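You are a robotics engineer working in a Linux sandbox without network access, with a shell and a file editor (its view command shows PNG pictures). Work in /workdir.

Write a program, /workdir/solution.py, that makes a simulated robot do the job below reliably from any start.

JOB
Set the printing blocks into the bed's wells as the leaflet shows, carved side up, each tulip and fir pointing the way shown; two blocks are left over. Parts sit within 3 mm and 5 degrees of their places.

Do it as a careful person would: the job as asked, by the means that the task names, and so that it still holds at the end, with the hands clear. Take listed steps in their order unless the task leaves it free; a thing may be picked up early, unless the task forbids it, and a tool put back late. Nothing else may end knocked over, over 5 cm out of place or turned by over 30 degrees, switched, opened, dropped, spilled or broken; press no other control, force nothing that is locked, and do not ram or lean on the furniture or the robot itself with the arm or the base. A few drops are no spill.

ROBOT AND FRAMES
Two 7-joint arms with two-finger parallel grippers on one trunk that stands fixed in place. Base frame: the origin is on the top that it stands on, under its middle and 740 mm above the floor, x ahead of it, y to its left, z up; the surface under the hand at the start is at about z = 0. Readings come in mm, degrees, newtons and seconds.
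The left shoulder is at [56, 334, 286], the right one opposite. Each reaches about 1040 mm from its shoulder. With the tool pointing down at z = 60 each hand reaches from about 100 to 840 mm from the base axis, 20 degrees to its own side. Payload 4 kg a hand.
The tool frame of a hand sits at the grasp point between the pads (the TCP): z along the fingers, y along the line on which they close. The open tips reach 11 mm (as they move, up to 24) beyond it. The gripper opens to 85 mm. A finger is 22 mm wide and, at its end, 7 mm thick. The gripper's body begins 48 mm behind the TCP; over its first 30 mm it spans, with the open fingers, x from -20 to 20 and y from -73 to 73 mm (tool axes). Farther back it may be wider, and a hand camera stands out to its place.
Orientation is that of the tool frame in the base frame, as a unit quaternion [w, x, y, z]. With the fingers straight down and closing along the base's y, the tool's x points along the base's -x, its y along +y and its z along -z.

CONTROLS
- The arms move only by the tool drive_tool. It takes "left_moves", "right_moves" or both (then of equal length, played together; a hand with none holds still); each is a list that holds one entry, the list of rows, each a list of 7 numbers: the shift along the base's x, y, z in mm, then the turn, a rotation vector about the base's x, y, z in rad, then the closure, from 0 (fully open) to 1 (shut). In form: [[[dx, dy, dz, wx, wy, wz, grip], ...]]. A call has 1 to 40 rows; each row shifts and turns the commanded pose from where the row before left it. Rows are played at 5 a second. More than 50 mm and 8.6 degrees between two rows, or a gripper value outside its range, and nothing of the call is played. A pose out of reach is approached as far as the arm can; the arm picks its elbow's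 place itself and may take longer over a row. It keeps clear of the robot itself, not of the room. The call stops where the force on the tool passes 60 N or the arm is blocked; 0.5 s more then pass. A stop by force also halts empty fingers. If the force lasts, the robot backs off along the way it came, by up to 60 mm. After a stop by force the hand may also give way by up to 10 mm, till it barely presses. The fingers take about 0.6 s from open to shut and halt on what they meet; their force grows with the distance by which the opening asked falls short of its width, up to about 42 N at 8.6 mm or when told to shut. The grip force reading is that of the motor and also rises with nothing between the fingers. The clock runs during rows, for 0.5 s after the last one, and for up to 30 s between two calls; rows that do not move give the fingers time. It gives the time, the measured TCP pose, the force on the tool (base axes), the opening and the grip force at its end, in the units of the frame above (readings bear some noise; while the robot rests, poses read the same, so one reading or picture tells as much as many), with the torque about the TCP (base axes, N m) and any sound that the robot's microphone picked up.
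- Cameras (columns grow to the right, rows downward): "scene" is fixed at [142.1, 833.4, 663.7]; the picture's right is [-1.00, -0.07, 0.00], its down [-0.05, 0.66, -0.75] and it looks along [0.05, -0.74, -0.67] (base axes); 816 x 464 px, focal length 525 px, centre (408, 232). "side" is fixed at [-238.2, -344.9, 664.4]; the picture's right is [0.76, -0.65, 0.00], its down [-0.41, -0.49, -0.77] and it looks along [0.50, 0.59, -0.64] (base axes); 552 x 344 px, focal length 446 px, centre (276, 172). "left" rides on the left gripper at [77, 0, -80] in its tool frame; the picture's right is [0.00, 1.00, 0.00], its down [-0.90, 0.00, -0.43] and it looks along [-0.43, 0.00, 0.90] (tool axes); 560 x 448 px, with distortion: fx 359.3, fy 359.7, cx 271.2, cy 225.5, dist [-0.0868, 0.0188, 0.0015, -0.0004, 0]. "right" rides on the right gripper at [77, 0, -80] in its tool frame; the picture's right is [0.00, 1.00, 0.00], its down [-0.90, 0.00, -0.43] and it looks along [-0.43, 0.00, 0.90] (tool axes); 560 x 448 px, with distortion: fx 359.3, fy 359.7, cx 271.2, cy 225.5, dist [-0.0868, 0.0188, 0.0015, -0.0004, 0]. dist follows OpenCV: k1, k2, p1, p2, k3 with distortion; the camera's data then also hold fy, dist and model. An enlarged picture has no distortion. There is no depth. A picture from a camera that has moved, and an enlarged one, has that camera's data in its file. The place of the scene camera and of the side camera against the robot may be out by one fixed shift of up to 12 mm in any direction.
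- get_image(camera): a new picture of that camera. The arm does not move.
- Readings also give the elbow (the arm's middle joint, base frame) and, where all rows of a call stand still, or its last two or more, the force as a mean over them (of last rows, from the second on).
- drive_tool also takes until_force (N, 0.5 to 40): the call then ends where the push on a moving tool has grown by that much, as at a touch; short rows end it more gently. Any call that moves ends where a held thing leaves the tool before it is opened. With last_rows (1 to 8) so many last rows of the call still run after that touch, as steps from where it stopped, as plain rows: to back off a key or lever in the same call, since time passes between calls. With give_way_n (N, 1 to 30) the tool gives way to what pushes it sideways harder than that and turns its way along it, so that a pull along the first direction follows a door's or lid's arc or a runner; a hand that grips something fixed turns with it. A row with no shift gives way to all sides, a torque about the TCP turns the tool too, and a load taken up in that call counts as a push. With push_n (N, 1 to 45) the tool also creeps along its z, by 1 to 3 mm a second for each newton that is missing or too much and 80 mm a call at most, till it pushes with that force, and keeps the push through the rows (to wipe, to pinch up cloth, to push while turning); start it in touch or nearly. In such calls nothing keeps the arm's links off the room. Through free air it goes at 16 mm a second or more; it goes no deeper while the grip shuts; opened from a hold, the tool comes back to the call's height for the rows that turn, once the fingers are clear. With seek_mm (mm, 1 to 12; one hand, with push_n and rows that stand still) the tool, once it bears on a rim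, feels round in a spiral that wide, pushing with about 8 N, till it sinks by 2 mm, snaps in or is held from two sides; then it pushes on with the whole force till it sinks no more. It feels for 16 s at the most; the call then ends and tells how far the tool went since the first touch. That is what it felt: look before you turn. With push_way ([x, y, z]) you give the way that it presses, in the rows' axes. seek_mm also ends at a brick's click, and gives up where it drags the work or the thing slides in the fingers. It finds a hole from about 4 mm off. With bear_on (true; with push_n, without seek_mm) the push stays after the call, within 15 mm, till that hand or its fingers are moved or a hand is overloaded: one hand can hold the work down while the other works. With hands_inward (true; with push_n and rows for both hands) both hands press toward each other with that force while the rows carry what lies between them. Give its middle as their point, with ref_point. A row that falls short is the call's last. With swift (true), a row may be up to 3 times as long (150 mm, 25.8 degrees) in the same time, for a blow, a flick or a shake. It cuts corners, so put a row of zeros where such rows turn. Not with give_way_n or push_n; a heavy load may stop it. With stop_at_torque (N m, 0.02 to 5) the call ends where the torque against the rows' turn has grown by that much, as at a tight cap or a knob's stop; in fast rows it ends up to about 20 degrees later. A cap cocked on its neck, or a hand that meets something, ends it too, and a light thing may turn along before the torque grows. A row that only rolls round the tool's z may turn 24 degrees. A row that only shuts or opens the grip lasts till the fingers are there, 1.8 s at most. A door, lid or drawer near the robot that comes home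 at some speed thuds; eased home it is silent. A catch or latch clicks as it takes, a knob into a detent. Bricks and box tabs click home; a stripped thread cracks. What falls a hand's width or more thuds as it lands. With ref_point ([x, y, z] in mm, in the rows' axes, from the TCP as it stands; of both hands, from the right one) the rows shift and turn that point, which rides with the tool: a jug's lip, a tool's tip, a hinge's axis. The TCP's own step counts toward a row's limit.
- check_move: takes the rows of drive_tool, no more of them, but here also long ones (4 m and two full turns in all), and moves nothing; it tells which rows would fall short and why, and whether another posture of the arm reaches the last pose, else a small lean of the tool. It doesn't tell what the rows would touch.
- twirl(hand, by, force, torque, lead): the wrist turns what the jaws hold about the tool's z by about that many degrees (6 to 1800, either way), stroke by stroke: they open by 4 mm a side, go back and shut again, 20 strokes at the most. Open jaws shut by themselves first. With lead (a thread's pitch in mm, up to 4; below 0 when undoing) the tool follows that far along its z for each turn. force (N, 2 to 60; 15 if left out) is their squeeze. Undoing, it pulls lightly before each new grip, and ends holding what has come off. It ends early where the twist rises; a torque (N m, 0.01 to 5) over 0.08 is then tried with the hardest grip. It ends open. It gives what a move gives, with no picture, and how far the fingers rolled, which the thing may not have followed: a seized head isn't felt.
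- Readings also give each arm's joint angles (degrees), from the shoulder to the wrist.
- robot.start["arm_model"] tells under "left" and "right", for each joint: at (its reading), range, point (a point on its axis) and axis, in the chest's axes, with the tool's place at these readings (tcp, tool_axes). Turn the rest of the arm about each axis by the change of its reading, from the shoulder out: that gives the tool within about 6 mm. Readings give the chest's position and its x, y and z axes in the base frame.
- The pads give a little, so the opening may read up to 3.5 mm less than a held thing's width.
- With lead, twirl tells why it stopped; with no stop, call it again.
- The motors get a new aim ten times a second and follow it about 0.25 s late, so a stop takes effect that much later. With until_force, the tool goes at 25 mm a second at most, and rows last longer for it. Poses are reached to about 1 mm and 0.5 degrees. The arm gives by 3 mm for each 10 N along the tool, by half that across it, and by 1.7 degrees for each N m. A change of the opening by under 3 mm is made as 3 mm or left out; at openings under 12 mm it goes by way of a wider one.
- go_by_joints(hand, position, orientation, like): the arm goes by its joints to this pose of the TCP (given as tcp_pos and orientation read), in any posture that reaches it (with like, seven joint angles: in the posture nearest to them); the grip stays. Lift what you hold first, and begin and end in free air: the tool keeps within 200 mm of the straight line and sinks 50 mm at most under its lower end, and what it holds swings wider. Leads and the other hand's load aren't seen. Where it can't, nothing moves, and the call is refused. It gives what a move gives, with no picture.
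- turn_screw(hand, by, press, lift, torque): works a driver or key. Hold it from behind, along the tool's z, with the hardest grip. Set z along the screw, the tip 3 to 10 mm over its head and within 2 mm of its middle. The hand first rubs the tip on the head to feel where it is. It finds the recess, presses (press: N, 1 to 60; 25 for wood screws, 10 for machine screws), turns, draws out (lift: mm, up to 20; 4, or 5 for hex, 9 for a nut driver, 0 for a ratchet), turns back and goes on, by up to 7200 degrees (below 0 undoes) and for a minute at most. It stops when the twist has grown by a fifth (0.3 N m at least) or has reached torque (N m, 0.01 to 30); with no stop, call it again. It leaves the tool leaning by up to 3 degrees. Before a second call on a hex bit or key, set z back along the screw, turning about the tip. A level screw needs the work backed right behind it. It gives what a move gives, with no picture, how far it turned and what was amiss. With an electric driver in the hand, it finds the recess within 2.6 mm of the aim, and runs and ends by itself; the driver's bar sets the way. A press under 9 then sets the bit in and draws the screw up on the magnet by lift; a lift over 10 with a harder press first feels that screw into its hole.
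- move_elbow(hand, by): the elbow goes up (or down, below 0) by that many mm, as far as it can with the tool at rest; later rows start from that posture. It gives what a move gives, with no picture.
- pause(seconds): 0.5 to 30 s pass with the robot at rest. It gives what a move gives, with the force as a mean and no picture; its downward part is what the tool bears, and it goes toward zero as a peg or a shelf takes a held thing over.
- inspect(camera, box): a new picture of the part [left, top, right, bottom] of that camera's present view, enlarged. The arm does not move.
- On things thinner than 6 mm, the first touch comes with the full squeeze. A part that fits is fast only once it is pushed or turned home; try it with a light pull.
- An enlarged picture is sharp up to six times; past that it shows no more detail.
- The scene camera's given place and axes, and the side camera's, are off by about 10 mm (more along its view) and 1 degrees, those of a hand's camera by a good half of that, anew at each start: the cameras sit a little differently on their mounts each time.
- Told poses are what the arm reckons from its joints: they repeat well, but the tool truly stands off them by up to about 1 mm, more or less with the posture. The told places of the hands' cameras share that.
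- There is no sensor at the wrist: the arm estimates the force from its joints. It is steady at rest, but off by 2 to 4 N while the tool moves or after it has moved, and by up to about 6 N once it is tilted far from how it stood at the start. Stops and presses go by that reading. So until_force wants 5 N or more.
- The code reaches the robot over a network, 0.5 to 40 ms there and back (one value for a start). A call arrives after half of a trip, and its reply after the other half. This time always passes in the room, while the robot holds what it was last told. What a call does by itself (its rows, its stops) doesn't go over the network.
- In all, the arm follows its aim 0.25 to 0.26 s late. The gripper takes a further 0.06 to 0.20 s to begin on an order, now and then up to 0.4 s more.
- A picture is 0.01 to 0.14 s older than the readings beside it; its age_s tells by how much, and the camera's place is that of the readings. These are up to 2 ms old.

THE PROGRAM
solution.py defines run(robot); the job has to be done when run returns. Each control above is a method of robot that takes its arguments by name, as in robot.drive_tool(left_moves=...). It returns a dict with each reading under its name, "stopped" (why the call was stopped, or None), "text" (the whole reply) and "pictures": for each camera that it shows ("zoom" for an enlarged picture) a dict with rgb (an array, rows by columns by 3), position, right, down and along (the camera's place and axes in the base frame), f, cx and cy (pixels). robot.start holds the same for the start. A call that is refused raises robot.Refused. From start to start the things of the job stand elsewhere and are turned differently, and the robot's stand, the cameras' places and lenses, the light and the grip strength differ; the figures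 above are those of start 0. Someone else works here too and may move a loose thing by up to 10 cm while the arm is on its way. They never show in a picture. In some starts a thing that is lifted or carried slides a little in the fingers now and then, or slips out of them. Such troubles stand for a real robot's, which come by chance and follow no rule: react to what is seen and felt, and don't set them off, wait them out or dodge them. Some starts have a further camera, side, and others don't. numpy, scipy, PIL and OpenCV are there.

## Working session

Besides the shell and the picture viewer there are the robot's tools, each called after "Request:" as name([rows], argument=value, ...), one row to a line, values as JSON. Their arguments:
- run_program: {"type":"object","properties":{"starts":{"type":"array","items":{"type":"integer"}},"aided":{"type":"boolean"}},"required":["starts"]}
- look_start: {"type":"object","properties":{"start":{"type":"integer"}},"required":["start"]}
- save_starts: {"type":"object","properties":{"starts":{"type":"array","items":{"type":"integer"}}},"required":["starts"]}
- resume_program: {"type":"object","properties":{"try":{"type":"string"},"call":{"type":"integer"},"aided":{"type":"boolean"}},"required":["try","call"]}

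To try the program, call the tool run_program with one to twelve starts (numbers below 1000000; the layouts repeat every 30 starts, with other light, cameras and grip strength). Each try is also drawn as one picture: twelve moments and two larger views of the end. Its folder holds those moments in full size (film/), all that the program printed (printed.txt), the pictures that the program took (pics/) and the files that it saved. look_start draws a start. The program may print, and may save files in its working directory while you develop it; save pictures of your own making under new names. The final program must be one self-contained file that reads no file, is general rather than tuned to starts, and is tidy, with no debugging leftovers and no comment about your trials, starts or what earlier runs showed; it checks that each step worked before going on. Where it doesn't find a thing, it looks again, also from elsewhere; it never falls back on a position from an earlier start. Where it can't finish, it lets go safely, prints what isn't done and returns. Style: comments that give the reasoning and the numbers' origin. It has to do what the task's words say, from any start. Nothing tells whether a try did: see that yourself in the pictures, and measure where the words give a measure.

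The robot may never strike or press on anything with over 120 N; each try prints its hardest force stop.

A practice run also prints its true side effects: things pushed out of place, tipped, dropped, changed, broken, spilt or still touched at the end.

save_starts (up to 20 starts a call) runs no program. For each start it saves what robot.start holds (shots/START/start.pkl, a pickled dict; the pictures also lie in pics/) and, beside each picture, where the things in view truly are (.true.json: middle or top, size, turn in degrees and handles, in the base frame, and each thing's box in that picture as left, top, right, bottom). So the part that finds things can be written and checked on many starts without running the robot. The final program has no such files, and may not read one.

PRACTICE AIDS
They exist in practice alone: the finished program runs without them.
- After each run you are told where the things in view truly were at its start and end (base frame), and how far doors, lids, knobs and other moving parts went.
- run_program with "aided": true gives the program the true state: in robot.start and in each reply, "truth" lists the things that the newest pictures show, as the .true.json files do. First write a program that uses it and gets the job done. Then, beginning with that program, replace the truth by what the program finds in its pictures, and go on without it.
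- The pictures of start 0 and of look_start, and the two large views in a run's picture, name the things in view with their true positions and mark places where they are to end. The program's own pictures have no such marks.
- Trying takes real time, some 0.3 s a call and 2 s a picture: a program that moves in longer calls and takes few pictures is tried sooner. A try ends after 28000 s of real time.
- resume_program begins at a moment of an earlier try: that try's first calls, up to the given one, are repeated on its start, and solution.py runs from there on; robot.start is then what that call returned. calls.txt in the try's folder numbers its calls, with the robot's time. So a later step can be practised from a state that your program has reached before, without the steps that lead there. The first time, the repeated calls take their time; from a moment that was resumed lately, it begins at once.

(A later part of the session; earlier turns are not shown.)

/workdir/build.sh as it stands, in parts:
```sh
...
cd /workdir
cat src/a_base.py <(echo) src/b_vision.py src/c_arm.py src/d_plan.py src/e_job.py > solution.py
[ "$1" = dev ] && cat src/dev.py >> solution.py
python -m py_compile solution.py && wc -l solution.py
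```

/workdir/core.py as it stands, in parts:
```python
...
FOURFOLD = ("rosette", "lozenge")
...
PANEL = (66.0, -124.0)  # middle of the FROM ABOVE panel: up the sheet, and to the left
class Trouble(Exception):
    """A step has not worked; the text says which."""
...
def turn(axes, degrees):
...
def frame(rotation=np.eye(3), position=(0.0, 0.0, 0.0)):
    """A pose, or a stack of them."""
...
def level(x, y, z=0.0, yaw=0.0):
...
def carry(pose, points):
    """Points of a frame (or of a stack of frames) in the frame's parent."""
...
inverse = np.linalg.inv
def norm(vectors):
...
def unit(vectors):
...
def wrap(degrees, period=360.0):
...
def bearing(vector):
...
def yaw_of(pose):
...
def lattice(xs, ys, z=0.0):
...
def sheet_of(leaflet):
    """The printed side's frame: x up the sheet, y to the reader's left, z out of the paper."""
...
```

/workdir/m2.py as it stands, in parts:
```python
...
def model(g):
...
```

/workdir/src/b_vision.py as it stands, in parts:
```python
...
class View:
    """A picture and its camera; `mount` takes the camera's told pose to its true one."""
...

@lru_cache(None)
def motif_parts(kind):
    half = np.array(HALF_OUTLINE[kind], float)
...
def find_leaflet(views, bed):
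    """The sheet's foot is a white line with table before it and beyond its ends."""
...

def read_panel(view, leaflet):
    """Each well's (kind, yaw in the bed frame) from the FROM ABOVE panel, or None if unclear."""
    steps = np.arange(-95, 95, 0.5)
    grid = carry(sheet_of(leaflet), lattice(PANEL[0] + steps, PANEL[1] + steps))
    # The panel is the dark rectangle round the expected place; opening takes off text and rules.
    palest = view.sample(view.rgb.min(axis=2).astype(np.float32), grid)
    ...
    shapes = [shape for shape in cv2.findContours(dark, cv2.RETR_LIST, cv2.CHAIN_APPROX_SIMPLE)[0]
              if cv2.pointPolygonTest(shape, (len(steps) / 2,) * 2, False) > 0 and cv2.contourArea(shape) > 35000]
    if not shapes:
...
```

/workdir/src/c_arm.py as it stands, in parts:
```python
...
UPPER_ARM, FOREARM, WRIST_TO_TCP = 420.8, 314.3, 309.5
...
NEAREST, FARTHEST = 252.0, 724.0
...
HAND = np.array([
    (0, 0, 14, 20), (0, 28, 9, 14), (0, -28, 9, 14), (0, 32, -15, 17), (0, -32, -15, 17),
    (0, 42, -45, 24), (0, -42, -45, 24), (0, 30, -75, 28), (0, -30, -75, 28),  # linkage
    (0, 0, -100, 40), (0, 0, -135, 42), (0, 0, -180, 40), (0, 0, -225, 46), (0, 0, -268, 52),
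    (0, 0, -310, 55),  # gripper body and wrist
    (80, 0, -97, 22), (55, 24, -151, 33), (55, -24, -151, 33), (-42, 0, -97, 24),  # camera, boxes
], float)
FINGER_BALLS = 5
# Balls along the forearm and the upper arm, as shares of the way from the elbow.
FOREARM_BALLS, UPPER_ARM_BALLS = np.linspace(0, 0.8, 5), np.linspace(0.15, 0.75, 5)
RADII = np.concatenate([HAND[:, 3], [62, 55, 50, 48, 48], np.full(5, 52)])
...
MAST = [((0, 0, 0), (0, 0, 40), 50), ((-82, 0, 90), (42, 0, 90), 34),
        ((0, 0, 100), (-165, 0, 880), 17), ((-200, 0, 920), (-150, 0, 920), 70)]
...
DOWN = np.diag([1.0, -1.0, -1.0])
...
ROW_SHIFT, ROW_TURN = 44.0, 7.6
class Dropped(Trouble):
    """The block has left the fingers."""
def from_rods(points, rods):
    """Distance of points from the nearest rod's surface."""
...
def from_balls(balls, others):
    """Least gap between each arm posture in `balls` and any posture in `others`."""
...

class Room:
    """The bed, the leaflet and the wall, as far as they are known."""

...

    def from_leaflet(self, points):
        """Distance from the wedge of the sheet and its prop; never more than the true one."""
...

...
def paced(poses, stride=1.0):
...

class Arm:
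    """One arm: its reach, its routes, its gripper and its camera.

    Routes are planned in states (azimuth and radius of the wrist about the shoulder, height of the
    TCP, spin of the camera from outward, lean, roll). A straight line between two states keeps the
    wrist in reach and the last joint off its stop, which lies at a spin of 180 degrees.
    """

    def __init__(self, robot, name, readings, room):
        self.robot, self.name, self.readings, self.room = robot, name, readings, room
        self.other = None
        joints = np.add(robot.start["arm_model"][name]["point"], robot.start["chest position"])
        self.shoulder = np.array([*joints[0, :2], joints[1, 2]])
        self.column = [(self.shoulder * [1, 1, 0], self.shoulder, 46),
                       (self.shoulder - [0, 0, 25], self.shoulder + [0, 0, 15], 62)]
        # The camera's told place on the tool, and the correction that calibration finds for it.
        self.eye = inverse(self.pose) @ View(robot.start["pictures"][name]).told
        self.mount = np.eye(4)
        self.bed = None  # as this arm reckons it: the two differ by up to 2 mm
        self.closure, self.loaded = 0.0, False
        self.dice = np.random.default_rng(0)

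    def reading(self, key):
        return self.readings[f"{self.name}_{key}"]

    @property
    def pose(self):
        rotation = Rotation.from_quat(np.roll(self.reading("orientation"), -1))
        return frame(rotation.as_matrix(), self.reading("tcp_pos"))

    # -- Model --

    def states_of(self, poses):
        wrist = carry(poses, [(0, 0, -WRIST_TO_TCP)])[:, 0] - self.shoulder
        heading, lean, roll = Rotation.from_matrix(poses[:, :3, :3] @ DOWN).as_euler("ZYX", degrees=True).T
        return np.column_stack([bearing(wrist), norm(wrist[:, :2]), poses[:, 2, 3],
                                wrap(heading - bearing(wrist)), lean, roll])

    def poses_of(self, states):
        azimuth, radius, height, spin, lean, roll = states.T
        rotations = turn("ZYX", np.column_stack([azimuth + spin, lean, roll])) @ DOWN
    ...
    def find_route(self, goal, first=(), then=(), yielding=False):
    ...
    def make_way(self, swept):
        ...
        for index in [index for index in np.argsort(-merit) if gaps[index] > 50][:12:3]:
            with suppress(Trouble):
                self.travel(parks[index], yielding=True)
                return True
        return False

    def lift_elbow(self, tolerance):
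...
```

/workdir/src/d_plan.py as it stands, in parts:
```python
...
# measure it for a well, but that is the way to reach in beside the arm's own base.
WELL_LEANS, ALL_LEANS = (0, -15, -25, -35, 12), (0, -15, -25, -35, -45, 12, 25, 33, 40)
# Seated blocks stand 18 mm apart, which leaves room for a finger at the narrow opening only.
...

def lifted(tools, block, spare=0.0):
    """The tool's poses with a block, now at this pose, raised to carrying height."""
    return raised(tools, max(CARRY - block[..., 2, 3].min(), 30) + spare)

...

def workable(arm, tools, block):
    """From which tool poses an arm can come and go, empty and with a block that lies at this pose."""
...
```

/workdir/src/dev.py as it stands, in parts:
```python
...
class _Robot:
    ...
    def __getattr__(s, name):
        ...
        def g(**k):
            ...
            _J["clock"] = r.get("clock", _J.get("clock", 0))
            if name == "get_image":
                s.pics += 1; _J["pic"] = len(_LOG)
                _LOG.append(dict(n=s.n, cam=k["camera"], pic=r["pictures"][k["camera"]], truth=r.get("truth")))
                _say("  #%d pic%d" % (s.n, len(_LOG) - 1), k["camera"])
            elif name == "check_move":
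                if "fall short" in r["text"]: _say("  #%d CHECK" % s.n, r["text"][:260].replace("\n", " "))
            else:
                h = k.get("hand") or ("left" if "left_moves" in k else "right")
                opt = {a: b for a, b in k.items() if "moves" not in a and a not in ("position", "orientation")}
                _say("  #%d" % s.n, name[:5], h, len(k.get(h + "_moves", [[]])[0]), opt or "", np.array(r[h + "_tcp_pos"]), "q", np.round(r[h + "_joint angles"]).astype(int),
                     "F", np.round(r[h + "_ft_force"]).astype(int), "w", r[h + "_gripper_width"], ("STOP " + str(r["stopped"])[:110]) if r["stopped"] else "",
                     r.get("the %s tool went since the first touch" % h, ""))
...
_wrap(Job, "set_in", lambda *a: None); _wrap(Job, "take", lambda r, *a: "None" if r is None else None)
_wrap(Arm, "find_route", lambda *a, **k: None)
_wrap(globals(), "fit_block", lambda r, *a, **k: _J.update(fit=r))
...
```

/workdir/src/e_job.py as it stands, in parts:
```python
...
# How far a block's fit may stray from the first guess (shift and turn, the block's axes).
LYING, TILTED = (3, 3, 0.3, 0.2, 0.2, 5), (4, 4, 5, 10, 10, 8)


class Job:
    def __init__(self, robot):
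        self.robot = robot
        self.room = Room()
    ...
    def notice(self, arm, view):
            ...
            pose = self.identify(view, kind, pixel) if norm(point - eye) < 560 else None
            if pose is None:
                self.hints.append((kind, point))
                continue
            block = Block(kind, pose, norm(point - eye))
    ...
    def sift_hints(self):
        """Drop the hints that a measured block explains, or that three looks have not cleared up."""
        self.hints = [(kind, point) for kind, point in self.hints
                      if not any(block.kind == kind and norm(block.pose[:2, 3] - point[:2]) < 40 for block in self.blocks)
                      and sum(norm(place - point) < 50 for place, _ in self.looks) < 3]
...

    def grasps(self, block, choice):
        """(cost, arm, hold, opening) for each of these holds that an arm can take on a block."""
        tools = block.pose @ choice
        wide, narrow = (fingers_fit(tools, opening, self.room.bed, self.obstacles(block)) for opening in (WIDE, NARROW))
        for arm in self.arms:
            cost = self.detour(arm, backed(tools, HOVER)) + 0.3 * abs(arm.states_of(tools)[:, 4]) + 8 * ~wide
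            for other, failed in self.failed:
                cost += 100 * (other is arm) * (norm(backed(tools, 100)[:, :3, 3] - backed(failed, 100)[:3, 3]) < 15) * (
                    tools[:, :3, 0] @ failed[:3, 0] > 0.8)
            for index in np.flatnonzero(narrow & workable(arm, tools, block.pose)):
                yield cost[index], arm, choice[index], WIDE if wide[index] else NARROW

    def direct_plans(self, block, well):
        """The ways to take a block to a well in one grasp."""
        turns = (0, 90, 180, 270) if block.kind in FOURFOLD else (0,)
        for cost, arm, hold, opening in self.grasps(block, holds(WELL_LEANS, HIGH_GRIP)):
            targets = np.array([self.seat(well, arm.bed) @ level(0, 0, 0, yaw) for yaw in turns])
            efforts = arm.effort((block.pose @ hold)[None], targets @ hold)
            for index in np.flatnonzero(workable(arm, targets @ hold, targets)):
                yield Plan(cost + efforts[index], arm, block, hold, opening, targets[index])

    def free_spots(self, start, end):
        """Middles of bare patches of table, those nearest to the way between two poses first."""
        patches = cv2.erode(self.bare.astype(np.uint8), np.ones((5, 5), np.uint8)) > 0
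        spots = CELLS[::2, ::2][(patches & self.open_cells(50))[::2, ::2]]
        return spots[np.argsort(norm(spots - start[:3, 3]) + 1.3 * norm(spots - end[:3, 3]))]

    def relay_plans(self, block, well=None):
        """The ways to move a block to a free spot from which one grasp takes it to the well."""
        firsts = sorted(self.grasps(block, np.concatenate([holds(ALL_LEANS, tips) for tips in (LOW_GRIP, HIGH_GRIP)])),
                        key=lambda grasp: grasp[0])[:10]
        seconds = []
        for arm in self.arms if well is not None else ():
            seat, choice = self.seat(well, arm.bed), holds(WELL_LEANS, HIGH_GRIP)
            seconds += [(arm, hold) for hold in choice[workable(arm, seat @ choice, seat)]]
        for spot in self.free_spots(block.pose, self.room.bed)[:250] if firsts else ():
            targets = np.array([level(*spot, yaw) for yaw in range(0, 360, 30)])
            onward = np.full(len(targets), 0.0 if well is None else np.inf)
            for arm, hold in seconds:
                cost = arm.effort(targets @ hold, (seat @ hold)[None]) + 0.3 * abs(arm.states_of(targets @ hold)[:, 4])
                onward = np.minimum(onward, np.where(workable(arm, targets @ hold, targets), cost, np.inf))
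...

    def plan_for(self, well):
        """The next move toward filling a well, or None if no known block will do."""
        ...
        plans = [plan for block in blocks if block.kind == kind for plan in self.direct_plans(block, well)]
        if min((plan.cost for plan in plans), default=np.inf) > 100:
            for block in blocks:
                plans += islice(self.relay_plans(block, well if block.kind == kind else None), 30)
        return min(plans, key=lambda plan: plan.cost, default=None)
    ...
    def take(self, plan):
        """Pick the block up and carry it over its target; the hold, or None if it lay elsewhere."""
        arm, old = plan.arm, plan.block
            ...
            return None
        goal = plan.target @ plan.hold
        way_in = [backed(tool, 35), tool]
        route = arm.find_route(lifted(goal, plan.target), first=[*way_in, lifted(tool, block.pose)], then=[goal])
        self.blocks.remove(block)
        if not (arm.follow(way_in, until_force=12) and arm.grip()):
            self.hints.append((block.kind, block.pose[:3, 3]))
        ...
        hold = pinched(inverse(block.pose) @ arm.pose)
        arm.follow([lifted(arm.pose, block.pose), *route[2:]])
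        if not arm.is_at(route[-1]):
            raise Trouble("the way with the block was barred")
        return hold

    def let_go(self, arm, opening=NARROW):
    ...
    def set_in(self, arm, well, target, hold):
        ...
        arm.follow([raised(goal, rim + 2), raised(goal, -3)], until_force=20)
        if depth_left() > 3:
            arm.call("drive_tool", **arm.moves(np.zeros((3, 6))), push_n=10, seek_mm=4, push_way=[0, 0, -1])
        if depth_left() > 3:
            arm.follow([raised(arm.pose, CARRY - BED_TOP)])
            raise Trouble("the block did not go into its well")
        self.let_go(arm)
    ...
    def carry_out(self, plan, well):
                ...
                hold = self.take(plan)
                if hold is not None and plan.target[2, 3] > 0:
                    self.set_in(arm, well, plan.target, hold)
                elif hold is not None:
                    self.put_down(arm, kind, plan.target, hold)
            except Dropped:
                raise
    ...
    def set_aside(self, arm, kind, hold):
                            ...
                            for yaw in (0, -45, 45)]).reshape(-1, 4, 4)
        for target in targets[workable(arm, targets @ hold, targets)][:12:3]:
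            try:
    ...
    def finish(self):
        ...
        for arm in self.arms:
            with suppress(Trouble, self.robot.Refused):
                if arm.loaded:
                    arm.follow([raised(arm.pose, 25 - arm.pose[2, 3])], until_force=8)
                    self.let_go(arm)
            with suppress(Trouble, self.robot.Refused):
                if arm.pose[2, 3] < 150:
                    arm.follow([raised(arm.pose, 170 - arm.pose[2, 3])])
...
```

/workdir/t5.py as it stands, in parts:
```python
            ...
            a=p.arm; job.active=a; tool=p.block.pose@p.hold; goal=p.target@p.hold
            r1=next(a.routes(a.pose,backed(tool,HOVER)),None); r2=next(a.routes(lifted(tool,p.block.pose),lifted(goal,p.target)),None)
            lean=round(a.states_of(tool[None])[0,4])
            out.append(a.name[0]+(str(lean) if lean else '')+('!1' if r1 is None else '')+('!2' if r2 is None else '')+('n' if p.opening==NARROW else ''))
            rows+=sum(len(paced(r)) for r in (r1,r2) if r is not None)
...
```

View /workdir/v/a.png

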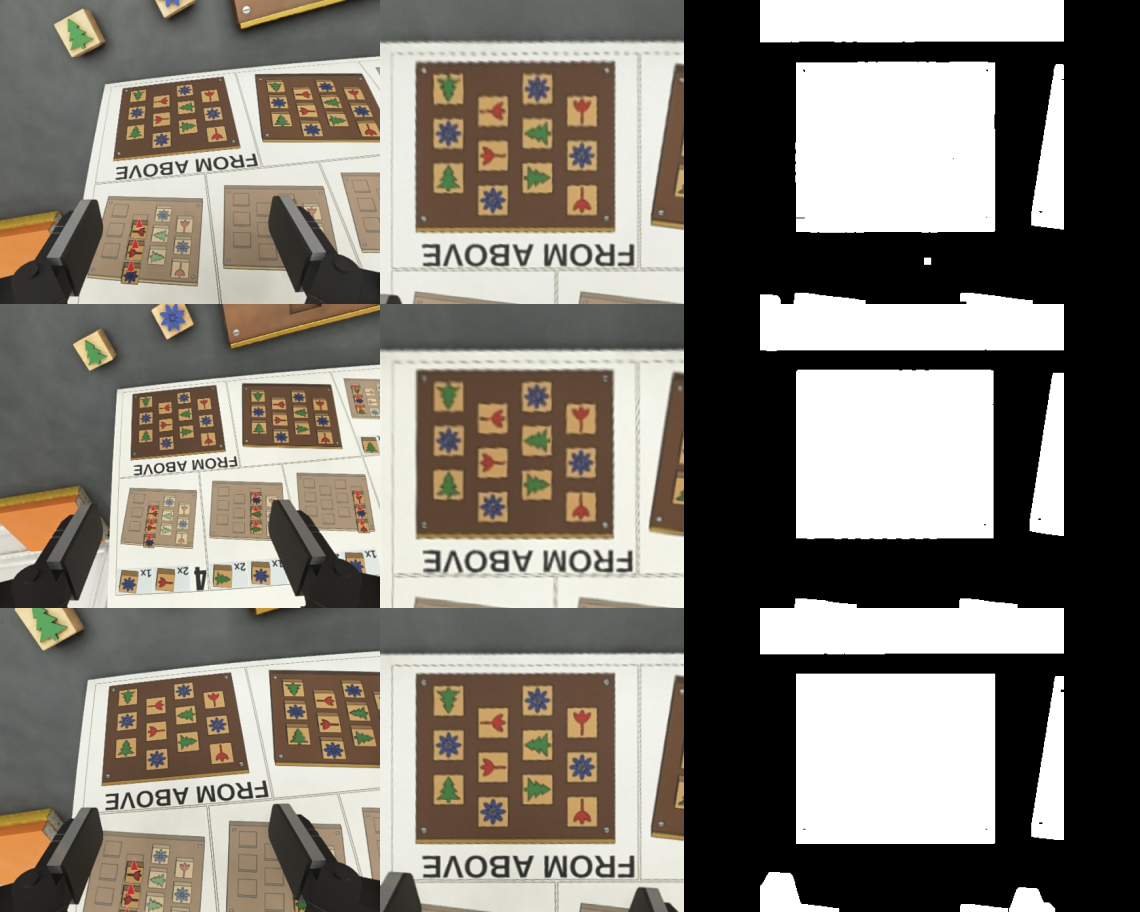

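```bash
cd /workdir && python - <<'E'
s=open('src/c_arm.py').read()
a=s.index("class Arm:")
s=s[:a]+'''class Arm:
    """One arm: its reach, its routes, its gripper and its camera.

    Routes are planned in states (azimuth and radius of the wrist about the shoulder, height of the
    TCP, spin of the camera from outward, lean, roll). A straight line between two states keeps the
    wrist in reach and the last joint off its stop, which lies at a spin of 180 degrees.
    """

    def __init__(self, robot, name, readings, room):
        self.robot, self.name, self.readings, self.room = robot, name, readings, room
        self.other = None
        self.model = {key: np.array(value) for key, value in robot.start["arm_model"][name].items()}
        self.chest = frame(np.transpose(robot.start["chest axes"]), robot.start["chest position"])
        foot, shoulder = carry(self.chest, self.model["point"][:2])
        self.shoulder = np.array([*foot[:2], shoulder[2]])
        self.column = [(self.shoulder * [1, 1, 0], self.shoulder, 46),
                       (self.shoulder - [0, 0, 25], self.shoulder + [0, 0, 15], 62)]
        # The camera's told place on the tool, and the correction that calibration finds for it.
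        self.eye = inverse(self.pose) @ View(robot.start["pictures"][name]).told
        self.mount = np.eye(4)
        self.bed = None  # as this arm reckons it: the two differ by up to 2 mm
        self.closure, self.loaded = 0.0, False
        self.dice = np.random.default_rng(0)

    def reading(self, key):
        return self.readings[f"{self.name}_{key}"]

    @property
    def pose(self):
        rotation = Rotation.from_quat(np.roll(self.reading("orientation"), -1))
        return frame(rotation.as_matrix(), self.reading("tcp_pos"))

    # -- The arm with its elbow on top --

    def states_of(self, poses):
        wrist = carry(poses, [(0, 0, -WRIST_TO_TCP)])[:, 0] - self.shoulder
        heading, lean, roll = Rotation.from_matrix(poses[:, :3, :3] @ DOWN).as_euler("ZYX", degrees=True).T
        return np.column_stack([bearing(wrist), norm(wrist[:, :2]), poses[:, 2, 3],
                                wrap(heading - bearing(wrist)), lean, roll])

    def poses_of(self, states):
        azimuth, radius, height, spin, lean, roll = states.T
        rotations = turn("ZYX", np.column_stack([azimuth + spin, lean, roll])) @ DOWN
        outward = np.column_stack([np.cos(np.radians(azimuth)), np.sin(np.radians(azimuth))])
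        places = self.shoulder[:2] + radius[:, None] * outward + WRIST_TO_TCP * rotations[:, :2, 2]
        return frame(rotations, np.column_stack([places, height]))

    def wrist_and_elbow(self, poses):
        wrist = carry(poses, [(0, 0, -WRIST_TO_TCP)])[:, 0]
        span, line = norm(wrist - self.shoulder)[:, None], unit(wrist - self.shoulder)
        along = (UPPER_ARM ** 2 - FOREARM ** 2 + span ** 2) / (2 * span)
        up = unit([0, 0, 1] - line * line[:, 2:])
        return wrist, self.shoulder + along * line + np.sqrt(np.maximum(UPPER_ARM ** 2 - along ** 2, 0)) * up

    def balls(self, poses, elbows=None):
        wrist, highest = self.wrist_and_elbow(poses)
        elbow = (highest if elbows is None else np.asarray(elbows))[:, None]
        return np.concatenate([carry(poses, HAND[:, :3]),
                               elbow + FOREARM_BALLS[:, None] * (wrist[:, None] - elbow),
                               elbow + UPPER_ARM_BALLS[:, None] * (self.shoulder - elbow)], axis=1)

    def present_balls(self):
        return self.balls(self.pose[None], [self.reading("elbow")])

    def slack(self, poses, working=False):
        """For each pose, the least room (mm or degrees) left to a limit of the arm or to the room.

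        While `working`, the fingers may be down among the blocks.
        """
        around, above = self.room.gaps(self.balls(poses))
        wrist, elbow = self.wrist_and_elbow(poses)
        span = norm(wrist - self.shoulder)
        bend = np.degrees(np.arccos(np.clip(np.sum(unit(wrist - elbow) * poses[:, :3, 2], axis=1), -1, 1)))
        # With the upper arm upright, the first and third joints line up and the arm may flip over.
        forward = np.sum((elbow - self.shoulder)[:, :2] * unit((wrist - self.shoulder)[:, :2]), axis=1)
        return np.min([around.min(axis=1), above[:, FINGER_BALLS * working:].min(axis=1), span - NEAREST,
                       FARTHEST - span, 110 - bend, forward - 50, 172 - abs(bearing(wrist - self.shoulder))], axis=0)

    def ease(self, poses):
        """For each pose, the room left to the robot's trunk and to the last joint's stop.

        The robot guards these limits itself, and the balls are too large by up to SQUEEZE, so
        going under zero by that much is worth a question to check_move.
        """
        balls = self.balls(poses)
        trunk = from_rods(balls, MAST + self.other.column) - RADII - 6
        own = from_rods(balls[:, :len(HAND)], self.column) - HAND[:, 3] - 6
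        return np.min([trunk.min(axis=1), own.min(axis=1), 1.5 * (158 - abs(self.states_of(poses)[:, 3]))], axis=0)

    def comfort(self, poses, working=False):
        """Zero for poses that are plainly free, up to SQUEEZE below for doubtful ones, else -inf."""
        wrist, elbow = self.wrist_and_elbow(poses)
        sideways = unit(np.cross([0, 0, 1], wrist - self.shoulder))
        # The wrist bends about the normal of forearm and tool; a straight wrist may bend any way.
        hinge = np.cross(unit(wrist - elbow), poses[:, :3, 2])
        hinge = hinge * np.sign(np.sum(hinge * sideways, axis=1))[:, None] + 0.1 * sideways
        twist = bearing(-np.einsum("nij,ni->nj", poses[:, :3, 1::-1], hinge))
        ease = np.minimum(np.minimum(self.ease(poses), 1.5 * (158 - abs(twist))), 0)
        return np.where((self.slack(poses, working) > 0) & (ease > -SQUEEZE), ease, -np.inf)

    def effort(self, starts, goals):
        """About how many rows lie between poses."""
        one, other = self.states_of(starts), self.states_of(goals)
        heading = abs(other[:, 0] + other[:, 3] - one[:, 0] - one[:, 3])
        return np.maximum(norm(goals[:, :3, 3] - starts[:, :3, 3]) / ROW_SHIFT, heading / ROW_TURN)

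    def routes(self, goal, avoid=None):
        """Chains of free poses: the direct one, then ever wider random detours, short ones first."""
        ends = self.states_of(np.array([self.pose, goal]))
        share = np.linspace(0, 1, 20, endpoint=False)[:, None]
        for width in (0, 0.15, 0.3, 0.6, 1, 1, 1.5, 1.5):
            count = 40 if width else 1
            vias = ends[0] + np.sort(self.dice.random((count, 2, 1)), axis=1) * (ends[1] - ends[0])
            detours = self.dice.normal(size=(count, 2, 6)) * width * [12, 90, 120, 40, 15, 0]
            detours[..., 2] = abs(detours[..., 2])
            knots = np.concatenate([np.tile(ends[0], (count, 1, 1)), vias + detours,
                                    np.tile(ends[1], (count, 1, 1))], axis=1)
            states = (knots[:, :-1, None] + share * np.diff(knots, axis=1)[:, :, None]).reshape(count, -1, 6)
            states = np.concatenate([states, knots[:, -1:]], axis=1)
            poses = self.poses_of(states.reshape(-1, 6))
            margins = [self.slack(poses), self.ease(poses), 170 - abs(states[..., 3])]
            if avoid is not None:
                margins.append(from_balls(self.balls(poses), avoid) - 25)
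            free = np.all([no_worse(margin.reshape(count, -1)) for margin in margins], axis=(0, 2))
            found = poses.reshape(count, -1, 4, 4)[free]
            yield from sorted(found, key=lambda route: self.effort(route[:-1], route[1:]).sum())[:2]

    # -- The arm as it will really move --

    def kinematics(self, joints):
        """The tool's pose, and a point on each joint's axis with its direction."""
        link, points, axes = self.chest, [], []
        for angle, point, axis in zip(joints - self.model["at"], self.model["point"], self.model["axis"]):
            points.append(carry(link, point))
            axes.append(link[:3, :3] @ axis)
            rotation = cv2.Rodrigues(np.radians(angle) * unit(axis))[0]
            link = link @ frame(rotation, point - rotation @ point)
        return link @ frame(self.model["tool_axes"].T, self.model["tcp"]), np.array(points), np.array(axes)

    def foresee(self, poses):
        """The arm's balls along a chain of poses, and for how many poses all is well.

        drive_tool turns the joints by the least that it can (metres against radians), which swings
        the elbow aside by up to a third of the hand's spin: toward the wall, it may be.
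        """
        joints, track, elbows = np.array(self.reading("joint angles"), float), [], []
        for pose in poses:
            for _ in range(2):
                tool, points, axes = self.kinematics(joints)
                jacobian = np.vstack([np.cross(axes, tool[:3, 3] - points).T / 1000, axes.T])
                error = [*(pose[:3, 3] - tool[:3, 3]) / 1000, *cv2.Rodrigues(pose[:3, :3] @ tool[:3, :3].T)[0][:, 0]]
                joints = joints + np.degrees(jacobian.T @ np.linalg.solve(jacobian @ jacobian.T + 1e-5 * np.eye(6), error))
            track.append(joints)
            elbows.append(points[3])
        balls = self.balls(poses, elbows)
        around = self.room.gaps(balls)[0][:, len(HAND):].min(axis=1) - 10
        unflipped = 115 - abs(np.array(track)[:, [2, 4]]).max(axis=1)
        well = (around >= min(0, around[0] - 2)) & (unflipped >= min(0, unflipped[0] - 60))
        return balls, len(poses) if well.all() else int(well.argmin())

    # -- Moves --

    def call(self, control, **arguments):
        reply = getattr(self.robot, control)(**arguments)
        self.readings.update(reply)
        if self.loaded and self.reading("gripper_width") < 30:
            self.loaded = False
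            raise Dropped("the block slipped out of the fingers")
        return reply

    def moves(self, rows):
        return {f"{self.name}_moves": [[[*map(float, row), float(self.closure)] for row in rows]]}

    def allows(self, poses):
        """Ask the robot, which knows its own limits best, whether it can follow these poses."""
        chain = np.array([self.pose, *poses])
        rows = paced(chain, max(1.0, len(paced(chain)) / 36))
        try:
            return "fall short" not in self.robot.check_move(**self.moves(rows))["text"]
        except self.robot.Refused:
            return False

    def follow(self, poses, **options):
        """Drive from the measured pose through poses; False if a stop ended the move."""
        rows = paced(np.array([self.pose, *poses]))
        for part in np.array_split(rows, -(-len(rows) // 40)):
            if self.call("drive_tool", **self.moves(part), **options)["stopped"]:
                return False
        return True

    def is_at(self, goal):
        error = inverse(goal) @ self.pose
        return norm(error[:3, 3]) < 6 and Rotation.from_matrix(error[:3, :3]).magnitude() < np.radians(3)

    def travel(self, goal, then=(), yielding=False):
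        """Go to a pose through free air, so that the poses `then` can follow.

        The other arm makes way, unless this one is `yielding` to it. Where the elbow would swing
        too far, the way is taken in legs, with the elbow lifted between them.
        """
        def open_for(chain, balls):
            return (yielding or self.other.make_way(balls[::-3])) and self.allows(chain)

        avoid = self.other.present_balls() if yielding else None
        for attempt in range(5):
            lifted_elbow = self.lift_elbow(15 if attempt else 35)
            legs = []
            for route in islice(self.routes(goal, avoid), 5):
                chain = np.array([*route, *then])
                balls, count = self.foresee(chain)
                if count == len(chain) and open_for(chain, balls):
                    self.follow(route)
                    if self.is_at(goal):
                        return
                    raise Trouble(f"the {self.name} arm did not arrive")
                cut = min(count, len(route)) * 2 // 3
                if cut and self.effort(route[:1], route[cut:cut + 1])[0] > 4:
                    legs.append((route[:cut], balls[:cut]))
            if attempt or not self.swivel() > 15:
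                leg = next((leg for leg, balls in legs[:2] if attempt < 4 and open_for(leg, balls)), None)
                if leg is not None:
                    self.follow(leg)
                elif not (self.untangle() or lifted_elbow):
                    break
        raise Trouble(f"the {self.name} arm found no way")

    def make_way(self, swept):
        """Park clear of the postures that the other arm is about to take; False if there's no place."""
        if from_balls(self.present_balls(), swept)[0] > 35:
            return True
        parks = self.poses_of(np.array([(azimuth, radius, height, 0, 0, 0) for azimuth in range(-150, 151, 15)
                                        for radius, height in ((300, 150), (400, 250), (520, 380))], float))
        parks = parks[(self.slack(parks) > 10) & (self.ease(parks) > 10)]
        gaps = from_balls(self.balls(parks), swept)
        # Away from the bed is best, as the other arm keeps coming back to it.
        merit = (np.minimum(gaps, 150) + 0.25 * np.minimum(norm(parks[:, :2, 3] - self.room.bed[:2, 3]), 600)
                 - 2 * self.effort(self.pose[None], parks))
        for index in [index for index in np.argsort(-merit) if gaps[index] > 45][:8:2]:
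            with suppress(Trouble):
                self.travel(parks[index], yielding=True)
                return True
        return False

    def swivel(self):
        """By how many degrees the elbow has swung aside from the top."""
        (wrist,), (highest,) = self.wrist_and_elbow(self.pose[None])
        line = unit(wrist - self.shoulder)
        one, other = (unit(np.cross(line, elbow - self.shoulder)) for elbow in (highest, self.reading("elbow")))
        return np.degrees(np.arccos(np.clip(one @ other, -1, 1)))

    def lift_elbow(self, tolerance):
        """Lift the elbow if it has swung aside by more than that; True if this helped."""
        before = self.swivel()
        if before > tolerance:
            rise = self.wrist_and_elbow(self.pose[None])[1][0, 2] - self.reading("elbow")[2]
            with suppress(self.robot.Refused):
                self.call("move_elbow", hand=self.name, by=float(rise + 10))
        return self.swivel() < before - 3

    def untangle(self):
        """Bring back the plain posture if the shoulder or the wrist has flipped; True if it did."""
        joints = self.reading("joint angles")
        if max(abs(joints[2]), abs(joints[4])) < 100:
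            return False
        # The joints swing the hand wide, so this is done high up and far from the trunk.
        azimuth, _, _, spin, _, _ = self.states_of(self.pose[None])[0]
        turns = np.clip(azimuth + np.arange(-60, 61, 15), -120, 120)
        places = self.poses_of(np.array([(angle, 430, 220, np.clip(spin, -90, 90), 0, 0) for angle in turns]))
        balls = self.balls(places)
        place = places[np.minimum(self.room.gaps(balls)[0].min(axis=1), self.ease(places)).argmax()]
        route = next((route for route in islice(self.routes(place), 4) if self.allows(route)), None)
        if route is not None and self.other.make_way(self.balls(route[::-3])):
            self.follow(route)
        azimuth, _, height, spin, _, _ = self.states_of(self.pose[None])[0]
        way = self.model["axis"][0, 2]  # the two arms count these joints in opposite senses
        if height > 150:
            with suppress(self.robot.Refused):
                self.call("go_by_joints", hand=self.name, position=self.reading("tcp_pos"),
                          orientation=self.reading("orientation"),
                          like=[float(way * azimuth), 20.0, 0.0, 100.0, 0.0, 60.0, float(way * spin)])
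                return True
        return False

    def open_to(self, opening):
        self.closure, self.loaded = 1 - opening / 85, False
        self.call("drive_tool", **self.moves(np.zeros((1, 6))))

    def grip(self):
        """Shut the fingers; True if they hold a block (its width may read 3.5 mm short)."""
        self.open_to(0)
        self.loaded = 33 < self.reading("gripper_width") < 41
        return self.loaded

    # -- Camera --

    def look(self):
        return View(self.robot.get_image(camera=self.name)["pictures"][self.name], self.mount)

    def zoom(self, view, points):
        """An enlarged picture of the part of the present view that holds these points."""
        pixels = np.clip(view.pixels(points), 0, view.size)
        box = [int(value) for value in (*pixels.min(axis=0), *pixels.max(axis=0))]
        return View(self.robot.inspect(camera=self.name, box=box)["pictures"]["zoom"], self.mount)

    def tool_in(self, view):
        """The tool's pose at the moment of a picture."""
        return view.told @ inverse(self.eye)

    def in_sight(self, eyes, points):
        """Where neither the robot's trunk nor the leaflet stands between eyes and points."""
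        rays = np.array([eyes + share * (points - eyes) for share in np.linspace(0, 0.9, 12)])
        trunk = from_rods(rays, MAST + self.column + self.other.column)
        return np.minimum(trunk, self.room.from_leaflet(rays)).min(axis=0) > 8

    def viewpoints(self, point, distance):
        """Free tool poses that show a point a little above the middle, where no finger hides it."""
        rotations = turn("ZY", list(product(range(0, 360, 15), (-55, -40, -25, -12, 0, 12)))) @ DOWN
        aim = carry(self.eye, distance * unit(np.array([0, -0.15, 1])))
        poses = frame(rotations, point - rotations @ aim)
        return poses[(self.comfort(poses) == 0) & self.in_sight((poses @ self.eye)[:, :3, 3], point)]


'''
s=s.replace('''class Room:''','''def no_worse(margins):
    """Where routes (rows) keep a margin over zero or, near an end that has less, no less than that."""
    fade = np.linspace(2, 0, margins.shape[1]).clip(0, 1)
    least = np.minimum(np.minimum(margins[:, :1], 0) * fade, np.minimum(margins[:, -1:], 0) * fade[::-1])
    return margins >= least - 2


class Room:''')
s=s.replace('''FINGER_BALLS = 5
''','''FINGER_BALLS = 5
SQUEEZE = 18.0  # by so much a ball may stand out from the part that it covers
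''')
open('src/c_arm.py','w').write(s)

s=open('src/d_plan.py').read()
a=s.index("def workable("); b=s.index("@lru_cache(None)\ndef finger_points")
s=s[:a]+'''def strain(arm, tools, block):
    """The cost of working at these tool poses, on a block that lies at this pose; inf if barred."""
    return -4 * np.min([arm.comfort(tools, working=True), arm.comfort(backed(tools, HOVER)),
                        arm.comfort(lifted(tools, block))], axis=0)


'''+s[b:]
s=s.replace("(0, -15, -25, -35, -45, 12, 25, 33, 40)","(0, -8, -15, -25, -35, -45, 8, 15, 25, 33, 39)")
s=s.replace('''def lifted(tools, block, spare=0.0):''','''def lifted(tools, block):''').replace("30) + spare)","30))")
open('src/d_plan.py','w').write(s)

s=open('src/e_job.py').read()
a=s.index("    def grasps("); b=s.index("    def plan_for(")
s=s[:a]+'''    def grasps(self, block, choice):
        """(cost, arm, hold, opening) for each of these holds that an arm can take on a block."""
        tools = block.pose @ choice
        wide, narrow = (fingers_fit(tools, opening, self.room.bed, self.obstacles(block)) for opening in (WIDE, NARROW))
        for arm in self.arms:
            cost = (self.detour(arm, backed(tools, HOVER)) + strain(arm, tools, block.pose)
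                    + 0.3 * abs(arm.states_of(tools)[:, 4]) + 8 * ~wide)
            for failed in (pose for other, pose in self.failed if other is arm):
                # A marker far out on the hand tells apart places, sides and leans alike.
                cost += 100 * (norm(carry(tools, [(100, 0, -200)])[:, 0] - carry(failed, (100, 0, -200))) < 25)
            for index in np.flatnonzero(narrow & np.isfinite(cost)):
                yield cost[index], arm, choice[index], WIDE if wide[index] else NARROW

    def direct_plans(self, block, well):
        """The ways to take a block to a well in one grasp."""
        turns = (0, 90, 180, 270) if block.kind in FOURFOLD else (0,)
        for cost, arm, hold, opening in self.grasps(block, holds(WELL_LEANS, HIGH_GRIP)):
            targets = np.array([self.seat(well, arm.bed) @ level(0, 0, 0, yaw) for yaw in turns])
            total = cost + arm.effort((block.pose @ hold)[None], targets @ hold) + strain(arm, targets @ hold, targets)
            if np.isfinite(total.min()):
                yield Plan(total.min(), arm, block, hold, opening, targets[total.argmin()])

    def free_spots(self, start, end):
        """Middles of bare patches of table, those nearest to the way between two poses first."""
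        patches = cv2.erode(self.bare.astype(np.uint8), np.ones((5, 5), np.uint8)) > 0
        spots = CELLS[::2, ::2][(patches & self.open_cells(50))[::2, ::2]]
        return spots[np.argsort(norm(spots - start[:3, 3]) + 1.3 * norm(spots - end[:3, 3]))]

    def relay_plans(self, block, well=None):
        """The ways to move a block to a free spot, from which one grasp takes it to the well if given."""
        firsts = sorted(self.grasps(block, holds(ALL_LEANS, LOW_GRIP if block.pose[2, 3] < 6 else HIGH_GRIP)),
                        key=lambda grasp: grasp[0])[:6]
        seconds = []
        for arm in self.arms if well is not None else ():
            seat, choice = self.seat(well, arm.bed), holds(WELL_LEANS, HIGH_GRIP)
            seconds += [(arm, hold, seat @ hold) for hold in choice[strain(arm, seat @ choice, seat) == 0]]
        for spot in self.free_spots(block.pose, self.room.bed)[:250] if firsts else ():
            targets = np.array([level(*spot, yaw) for yaw in range(0, 360, 30)])
            totals = [cost + arm.effort((block.pose @ hold)[None], targets @ hold) + strain(arm, targets @ hold, targets)
                      for cost, arm, hold, _ in firsts]
            if well is not None and np.isfinite(totals).any():
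                totals += np.min([np.full(len(targets), np.inf)] + [
                    arm.effort(targets @ hold, end[None]) + strain(arm, targets @ hold, targets)
                    + 0.3 * abs(arm.states_of(end[None])[0, 4]) for arm, hold, end in seconds], axis=0)
            first, index = np.unravel_index(np.argmin(totals), np.shape(totals))
            if np.isfinite(totals[first][index]):
                _, arm, hold, opening = firsts[first]
                yield Plan(30 + totals[first][index], arm, block, hold, opening, targets[index])

'''+s[b:]
s=s.replace("totals = [cost + arm.effort((block.pose @ hold)[None], targets @ hold) + strain(arm, targets @ hold, targets)\n                      for cost, arm, hold, _ in firsts]","totals = np.array([cost + arm.effort((block.pose @ hold)[None], targets @ hold)\n                               + strain(arm, targets @ hold, targets) for cost, arm, hold, _ in firsts])")
s=s.replace("np.unravel_index(np.argmin(totals), np.shape(totals))","np.unravel_index(totals.argmin(), totals.shape)").replace("totals[first][index]","totals[first, index]")
s=s.replace("default=np.inf) > 100:","default=np.inf) > 70:").replace("else None), 30)","else None), 12)")
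s=s.replace('''        way_in = [backed(tool, 35), tool]
        route = arm.find_route(lifted(goal, plan.target), first=[*way_in, lifted(tool, block.pose)], then=[goal])
        self.blocks.remove(block)
        if not (arm.follow(way_in, until_force=12) and arm.grip()):''','''        self.blocks.remove(block)
        if not (arm.follow([backed(tool, 35), tool], until_force=12) and arm.grip()):''')
s=s.replace('''        goal = plan.target @ plan.hold
''','')
s=s.replace('''        arm.follow([lifted(arm.pose, block.pose), *route[2:]])
        if not arm.is_at(route[-1]):
            raise Trouble("the way with the block was barred")
        return hold
''','''        arm.follow([lifted(arm.pose, block.pose)])
        return hold
''')
s=s.replace('''"""Pick the block up and carry it over its target; the hold, or None if it lay elsewhere."""''','''"""Pick the block up; returns the hold, or None if the block lay otherwise than planned for."""''')
s=s.replace('''                if hold is not None and plan.target[2, 3] > 0:
                    self.set_in(arm, well, plan.target, hold)
                elif hold is not None:
                    self.put_down(arm, kind, plan.target, hold)
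''','''                if hold is None:
                    return
                arm.travel(lifted(plan.target @ hold, plan.target), then=[plan.target @ hold])
                if plan.target[2, 3] > 0:
                    self.set_in(arm, well, plan.target, hold)
                else:
                    self.put_down(arm, kind, plan.target, hold)
''')
s=s.replace("targets[workable(arm, targets @ hold, targets)][:12:3]","targets[strain(arm, targets @ hold, targets) == 0][:12:3]")
s=s.replace('''            with suppress(Trouble):
                views = views + [self.look_at(panel, distance, lean, yaw_of(self.room.leaflet) + 180)]
                self.room.leaflet = find_leaflet(views, self.room.bed)
                self.pattern = read_panel(views[-1], self.room.leaflet)
''','''            with suppress(Trouble, self.robot.Refused):
                views = views + [self.look_at(panel, distance, lean, yaw_of(self.room.leaflet) + 180)]
                self.room.leaflet = find_leaflet(views, self.room.bed)
                self.pattern = read_panel(self.active.zoom(views[-1], panel_grid(self.room.leaflet).reshape(-1, 3)),
                                          self.room.leaflet)
''')
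s=s.replace('''        if depth_left() > 3:
            arm.call("drive_tool", **arm.moves(np.zeros((3, 6))), push_n=10''','''        if depth_left() > 3:
            # The chamfers are too rough to guide the block by themselves: rock it in, else feel round.
            arm.call("drive_tool", **arm.moves(ROCKING), push_n=12, push_way=[0, 0, -1])
        if depth_left() > 3:
            arm.call("drive_tool", **arm.moves(np.zeros((3, 6))), push_n=10''')
s=s.replace('''

class Job:''','''
# Rows that take a block once round a circle of 1.5 mm and twist it to and fro by 1.5 degrees.
ROCKING = np.diff([np.zeros(6), *([1.5 * np.cos(a), 1.5 * np.sin(a), 0, 0, 0, np.radians(1.5) * np.sin(2.5 * a)]
                                  for a in np.linspace(0, 2 * np.pi, 11)), np.zeros(6)], axis=0)


class Job:''')
s=s.replace("LYING, TILTED = (3, 3, 0.3, 0.2, 0.2, 5), (4, 4, 5, 10, 10, 8)\n\n#","LYING, TILTED = (3, 3, 0.3, 0.2, 0.2, 5), (4, 4, 5, 10, 10, 8)\n#")
s=s.replace("            if pose is None:\n                self.hints.append((kind, point))\n                continue","            if pose is None:\n                self.hints.append((kind, point))\n                continue")
s=s.replace('''        self.hints = [(kind, point) for kind, point in self.hints
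                      if not any(''','''        self.hints = [(kind, point) for kind, point in self.hints if kind in dict(self.pattern)
                      and not any(''')
open('src/e_job.py','w').write(s)

s=open('src/b_vision.py').read()
s=s.replace('''def read_panel(view, leaflet):
    """Each well's (kind, yaw in the bed frame) from the FROM ABOVE panel, or None if unclear."""
    steps = np.arange(-95, 95, 0.5)
    grid = carry(sheet_of(leaflet), lattice(PANEL[0] + steps, PANEL[1] + steps))
''','''def panel_grid(leaflet):
    """Points on the sheet, 0.5 mm apart, over the FROM ABOVE panel (122 x 105 mm) and round it."""
    steps = np.arange(-95, 95, 0.5)
    return carry(sheet_of(leaflet), lattice(PANEL[0] + steps, PANEL[1] + steps))


def read_panel(view, leaflet):
    """Each well's (kind, yaw in the bed frame) from the FROM ABOVE panel, or None if unclear."""
    grid = panel_grid(leaflet)
''').replace("(len(steps) / 2,) * 2","(len(grid) / 2,) * 2")
open('src/b_vision.py','w').write(s)

s=open('src/dev.py').read()
s=s.replace('''_wrap(Arm, "find_route", lambda *a, **k: None)''','''_wrap(Arm, "travel", lambda *a, **k: None)
_wrap(Arm, "foresee", lambda r, arm, poses: None if r[1] == len(poses) else "%s %d of %d" % (arm.name, r[1], len(poses)))''')
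s=s.replace('''if name == "get_image":''','''if name in ("get_image", "inspect"):''').replace('''pic=r["pictures"][k["camera"]]''','''pic=list(r["pictures"].values())[0]''')
s=s.replace('''str(r["stopped"])[:110]''','''str(r["stopped"])[11:80]''').replace('''r["text"][:260]''','''r["text"][r["text"].find("(row"):][:200]''')
s=s.replace('''if "moves" not in a and a not in ("position", "orientation")}''','''if "moves" not in a and a not in ("position", "orientation", "hand", "by", "push_way", "like")}''')
open('src/dev.py','w').write(s)
s=open('t5.py').read()
s=s.replace("r1=next(a.routes(a.pose,backed(tool,HOVER)),None); r2=next(a.routes(lifted(tool,p.block.pose),lifted(goal,p.target)),None)","r1=next(a.routes(backed(tool,HOVER)),None); put(a,lifted(tool,p.block.pose)); r2=next(a.routes(lifted(goal,p.target)),None)")
s=s.replace("+('n' if","+('s%.0f'%strain(a,tool[None],p.block.pose)[0] if strain(a,tool[None],p.block.pose)[0]>0 else '')+('n' if")
open('t5.py','w').write(s)
E
./build.sh && cp solution.py core.py && python t5.py 0 2 7 10 16 19 20 23 27 28
```

```text
1569 solution.py
0 l l l12 l l l12 l l l33~[ 73. 422.] l-15 l r-15 r-15 rows 272 2s
2 l l l l l l l l12 l12s16 r r l-15 rows 273 1s
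7 l12 l l l-15 l l l12 r12 r r r r rows 193 2s
10 l-35 l l l l12 l l-15 l-25 l12s48 r r r rows 247 3s
16 l l l l l l l12 l12 r12 r r r-25s3 rows 301 1s
19 l-15 l l l-15 r r r r r r l-15 l15~[  72. -223.] l-15s2 rows 269 2s
20 l l12 l-35 l-15 l l-15 l-15 r r!1s61 r r r rows 227 3s
23 l l l12 l l l12 l-15 l l33~[ 53. 450.] r r12 r-35 l33~[142. 390.] r-15 rows 313 3s
27 l l l l l l l l r l r r12s32 rows 253 1s
28 l l l-15 l r12 l-15 l-25 r12 r-15 r l-25s31 r12 rows 338 2s
```

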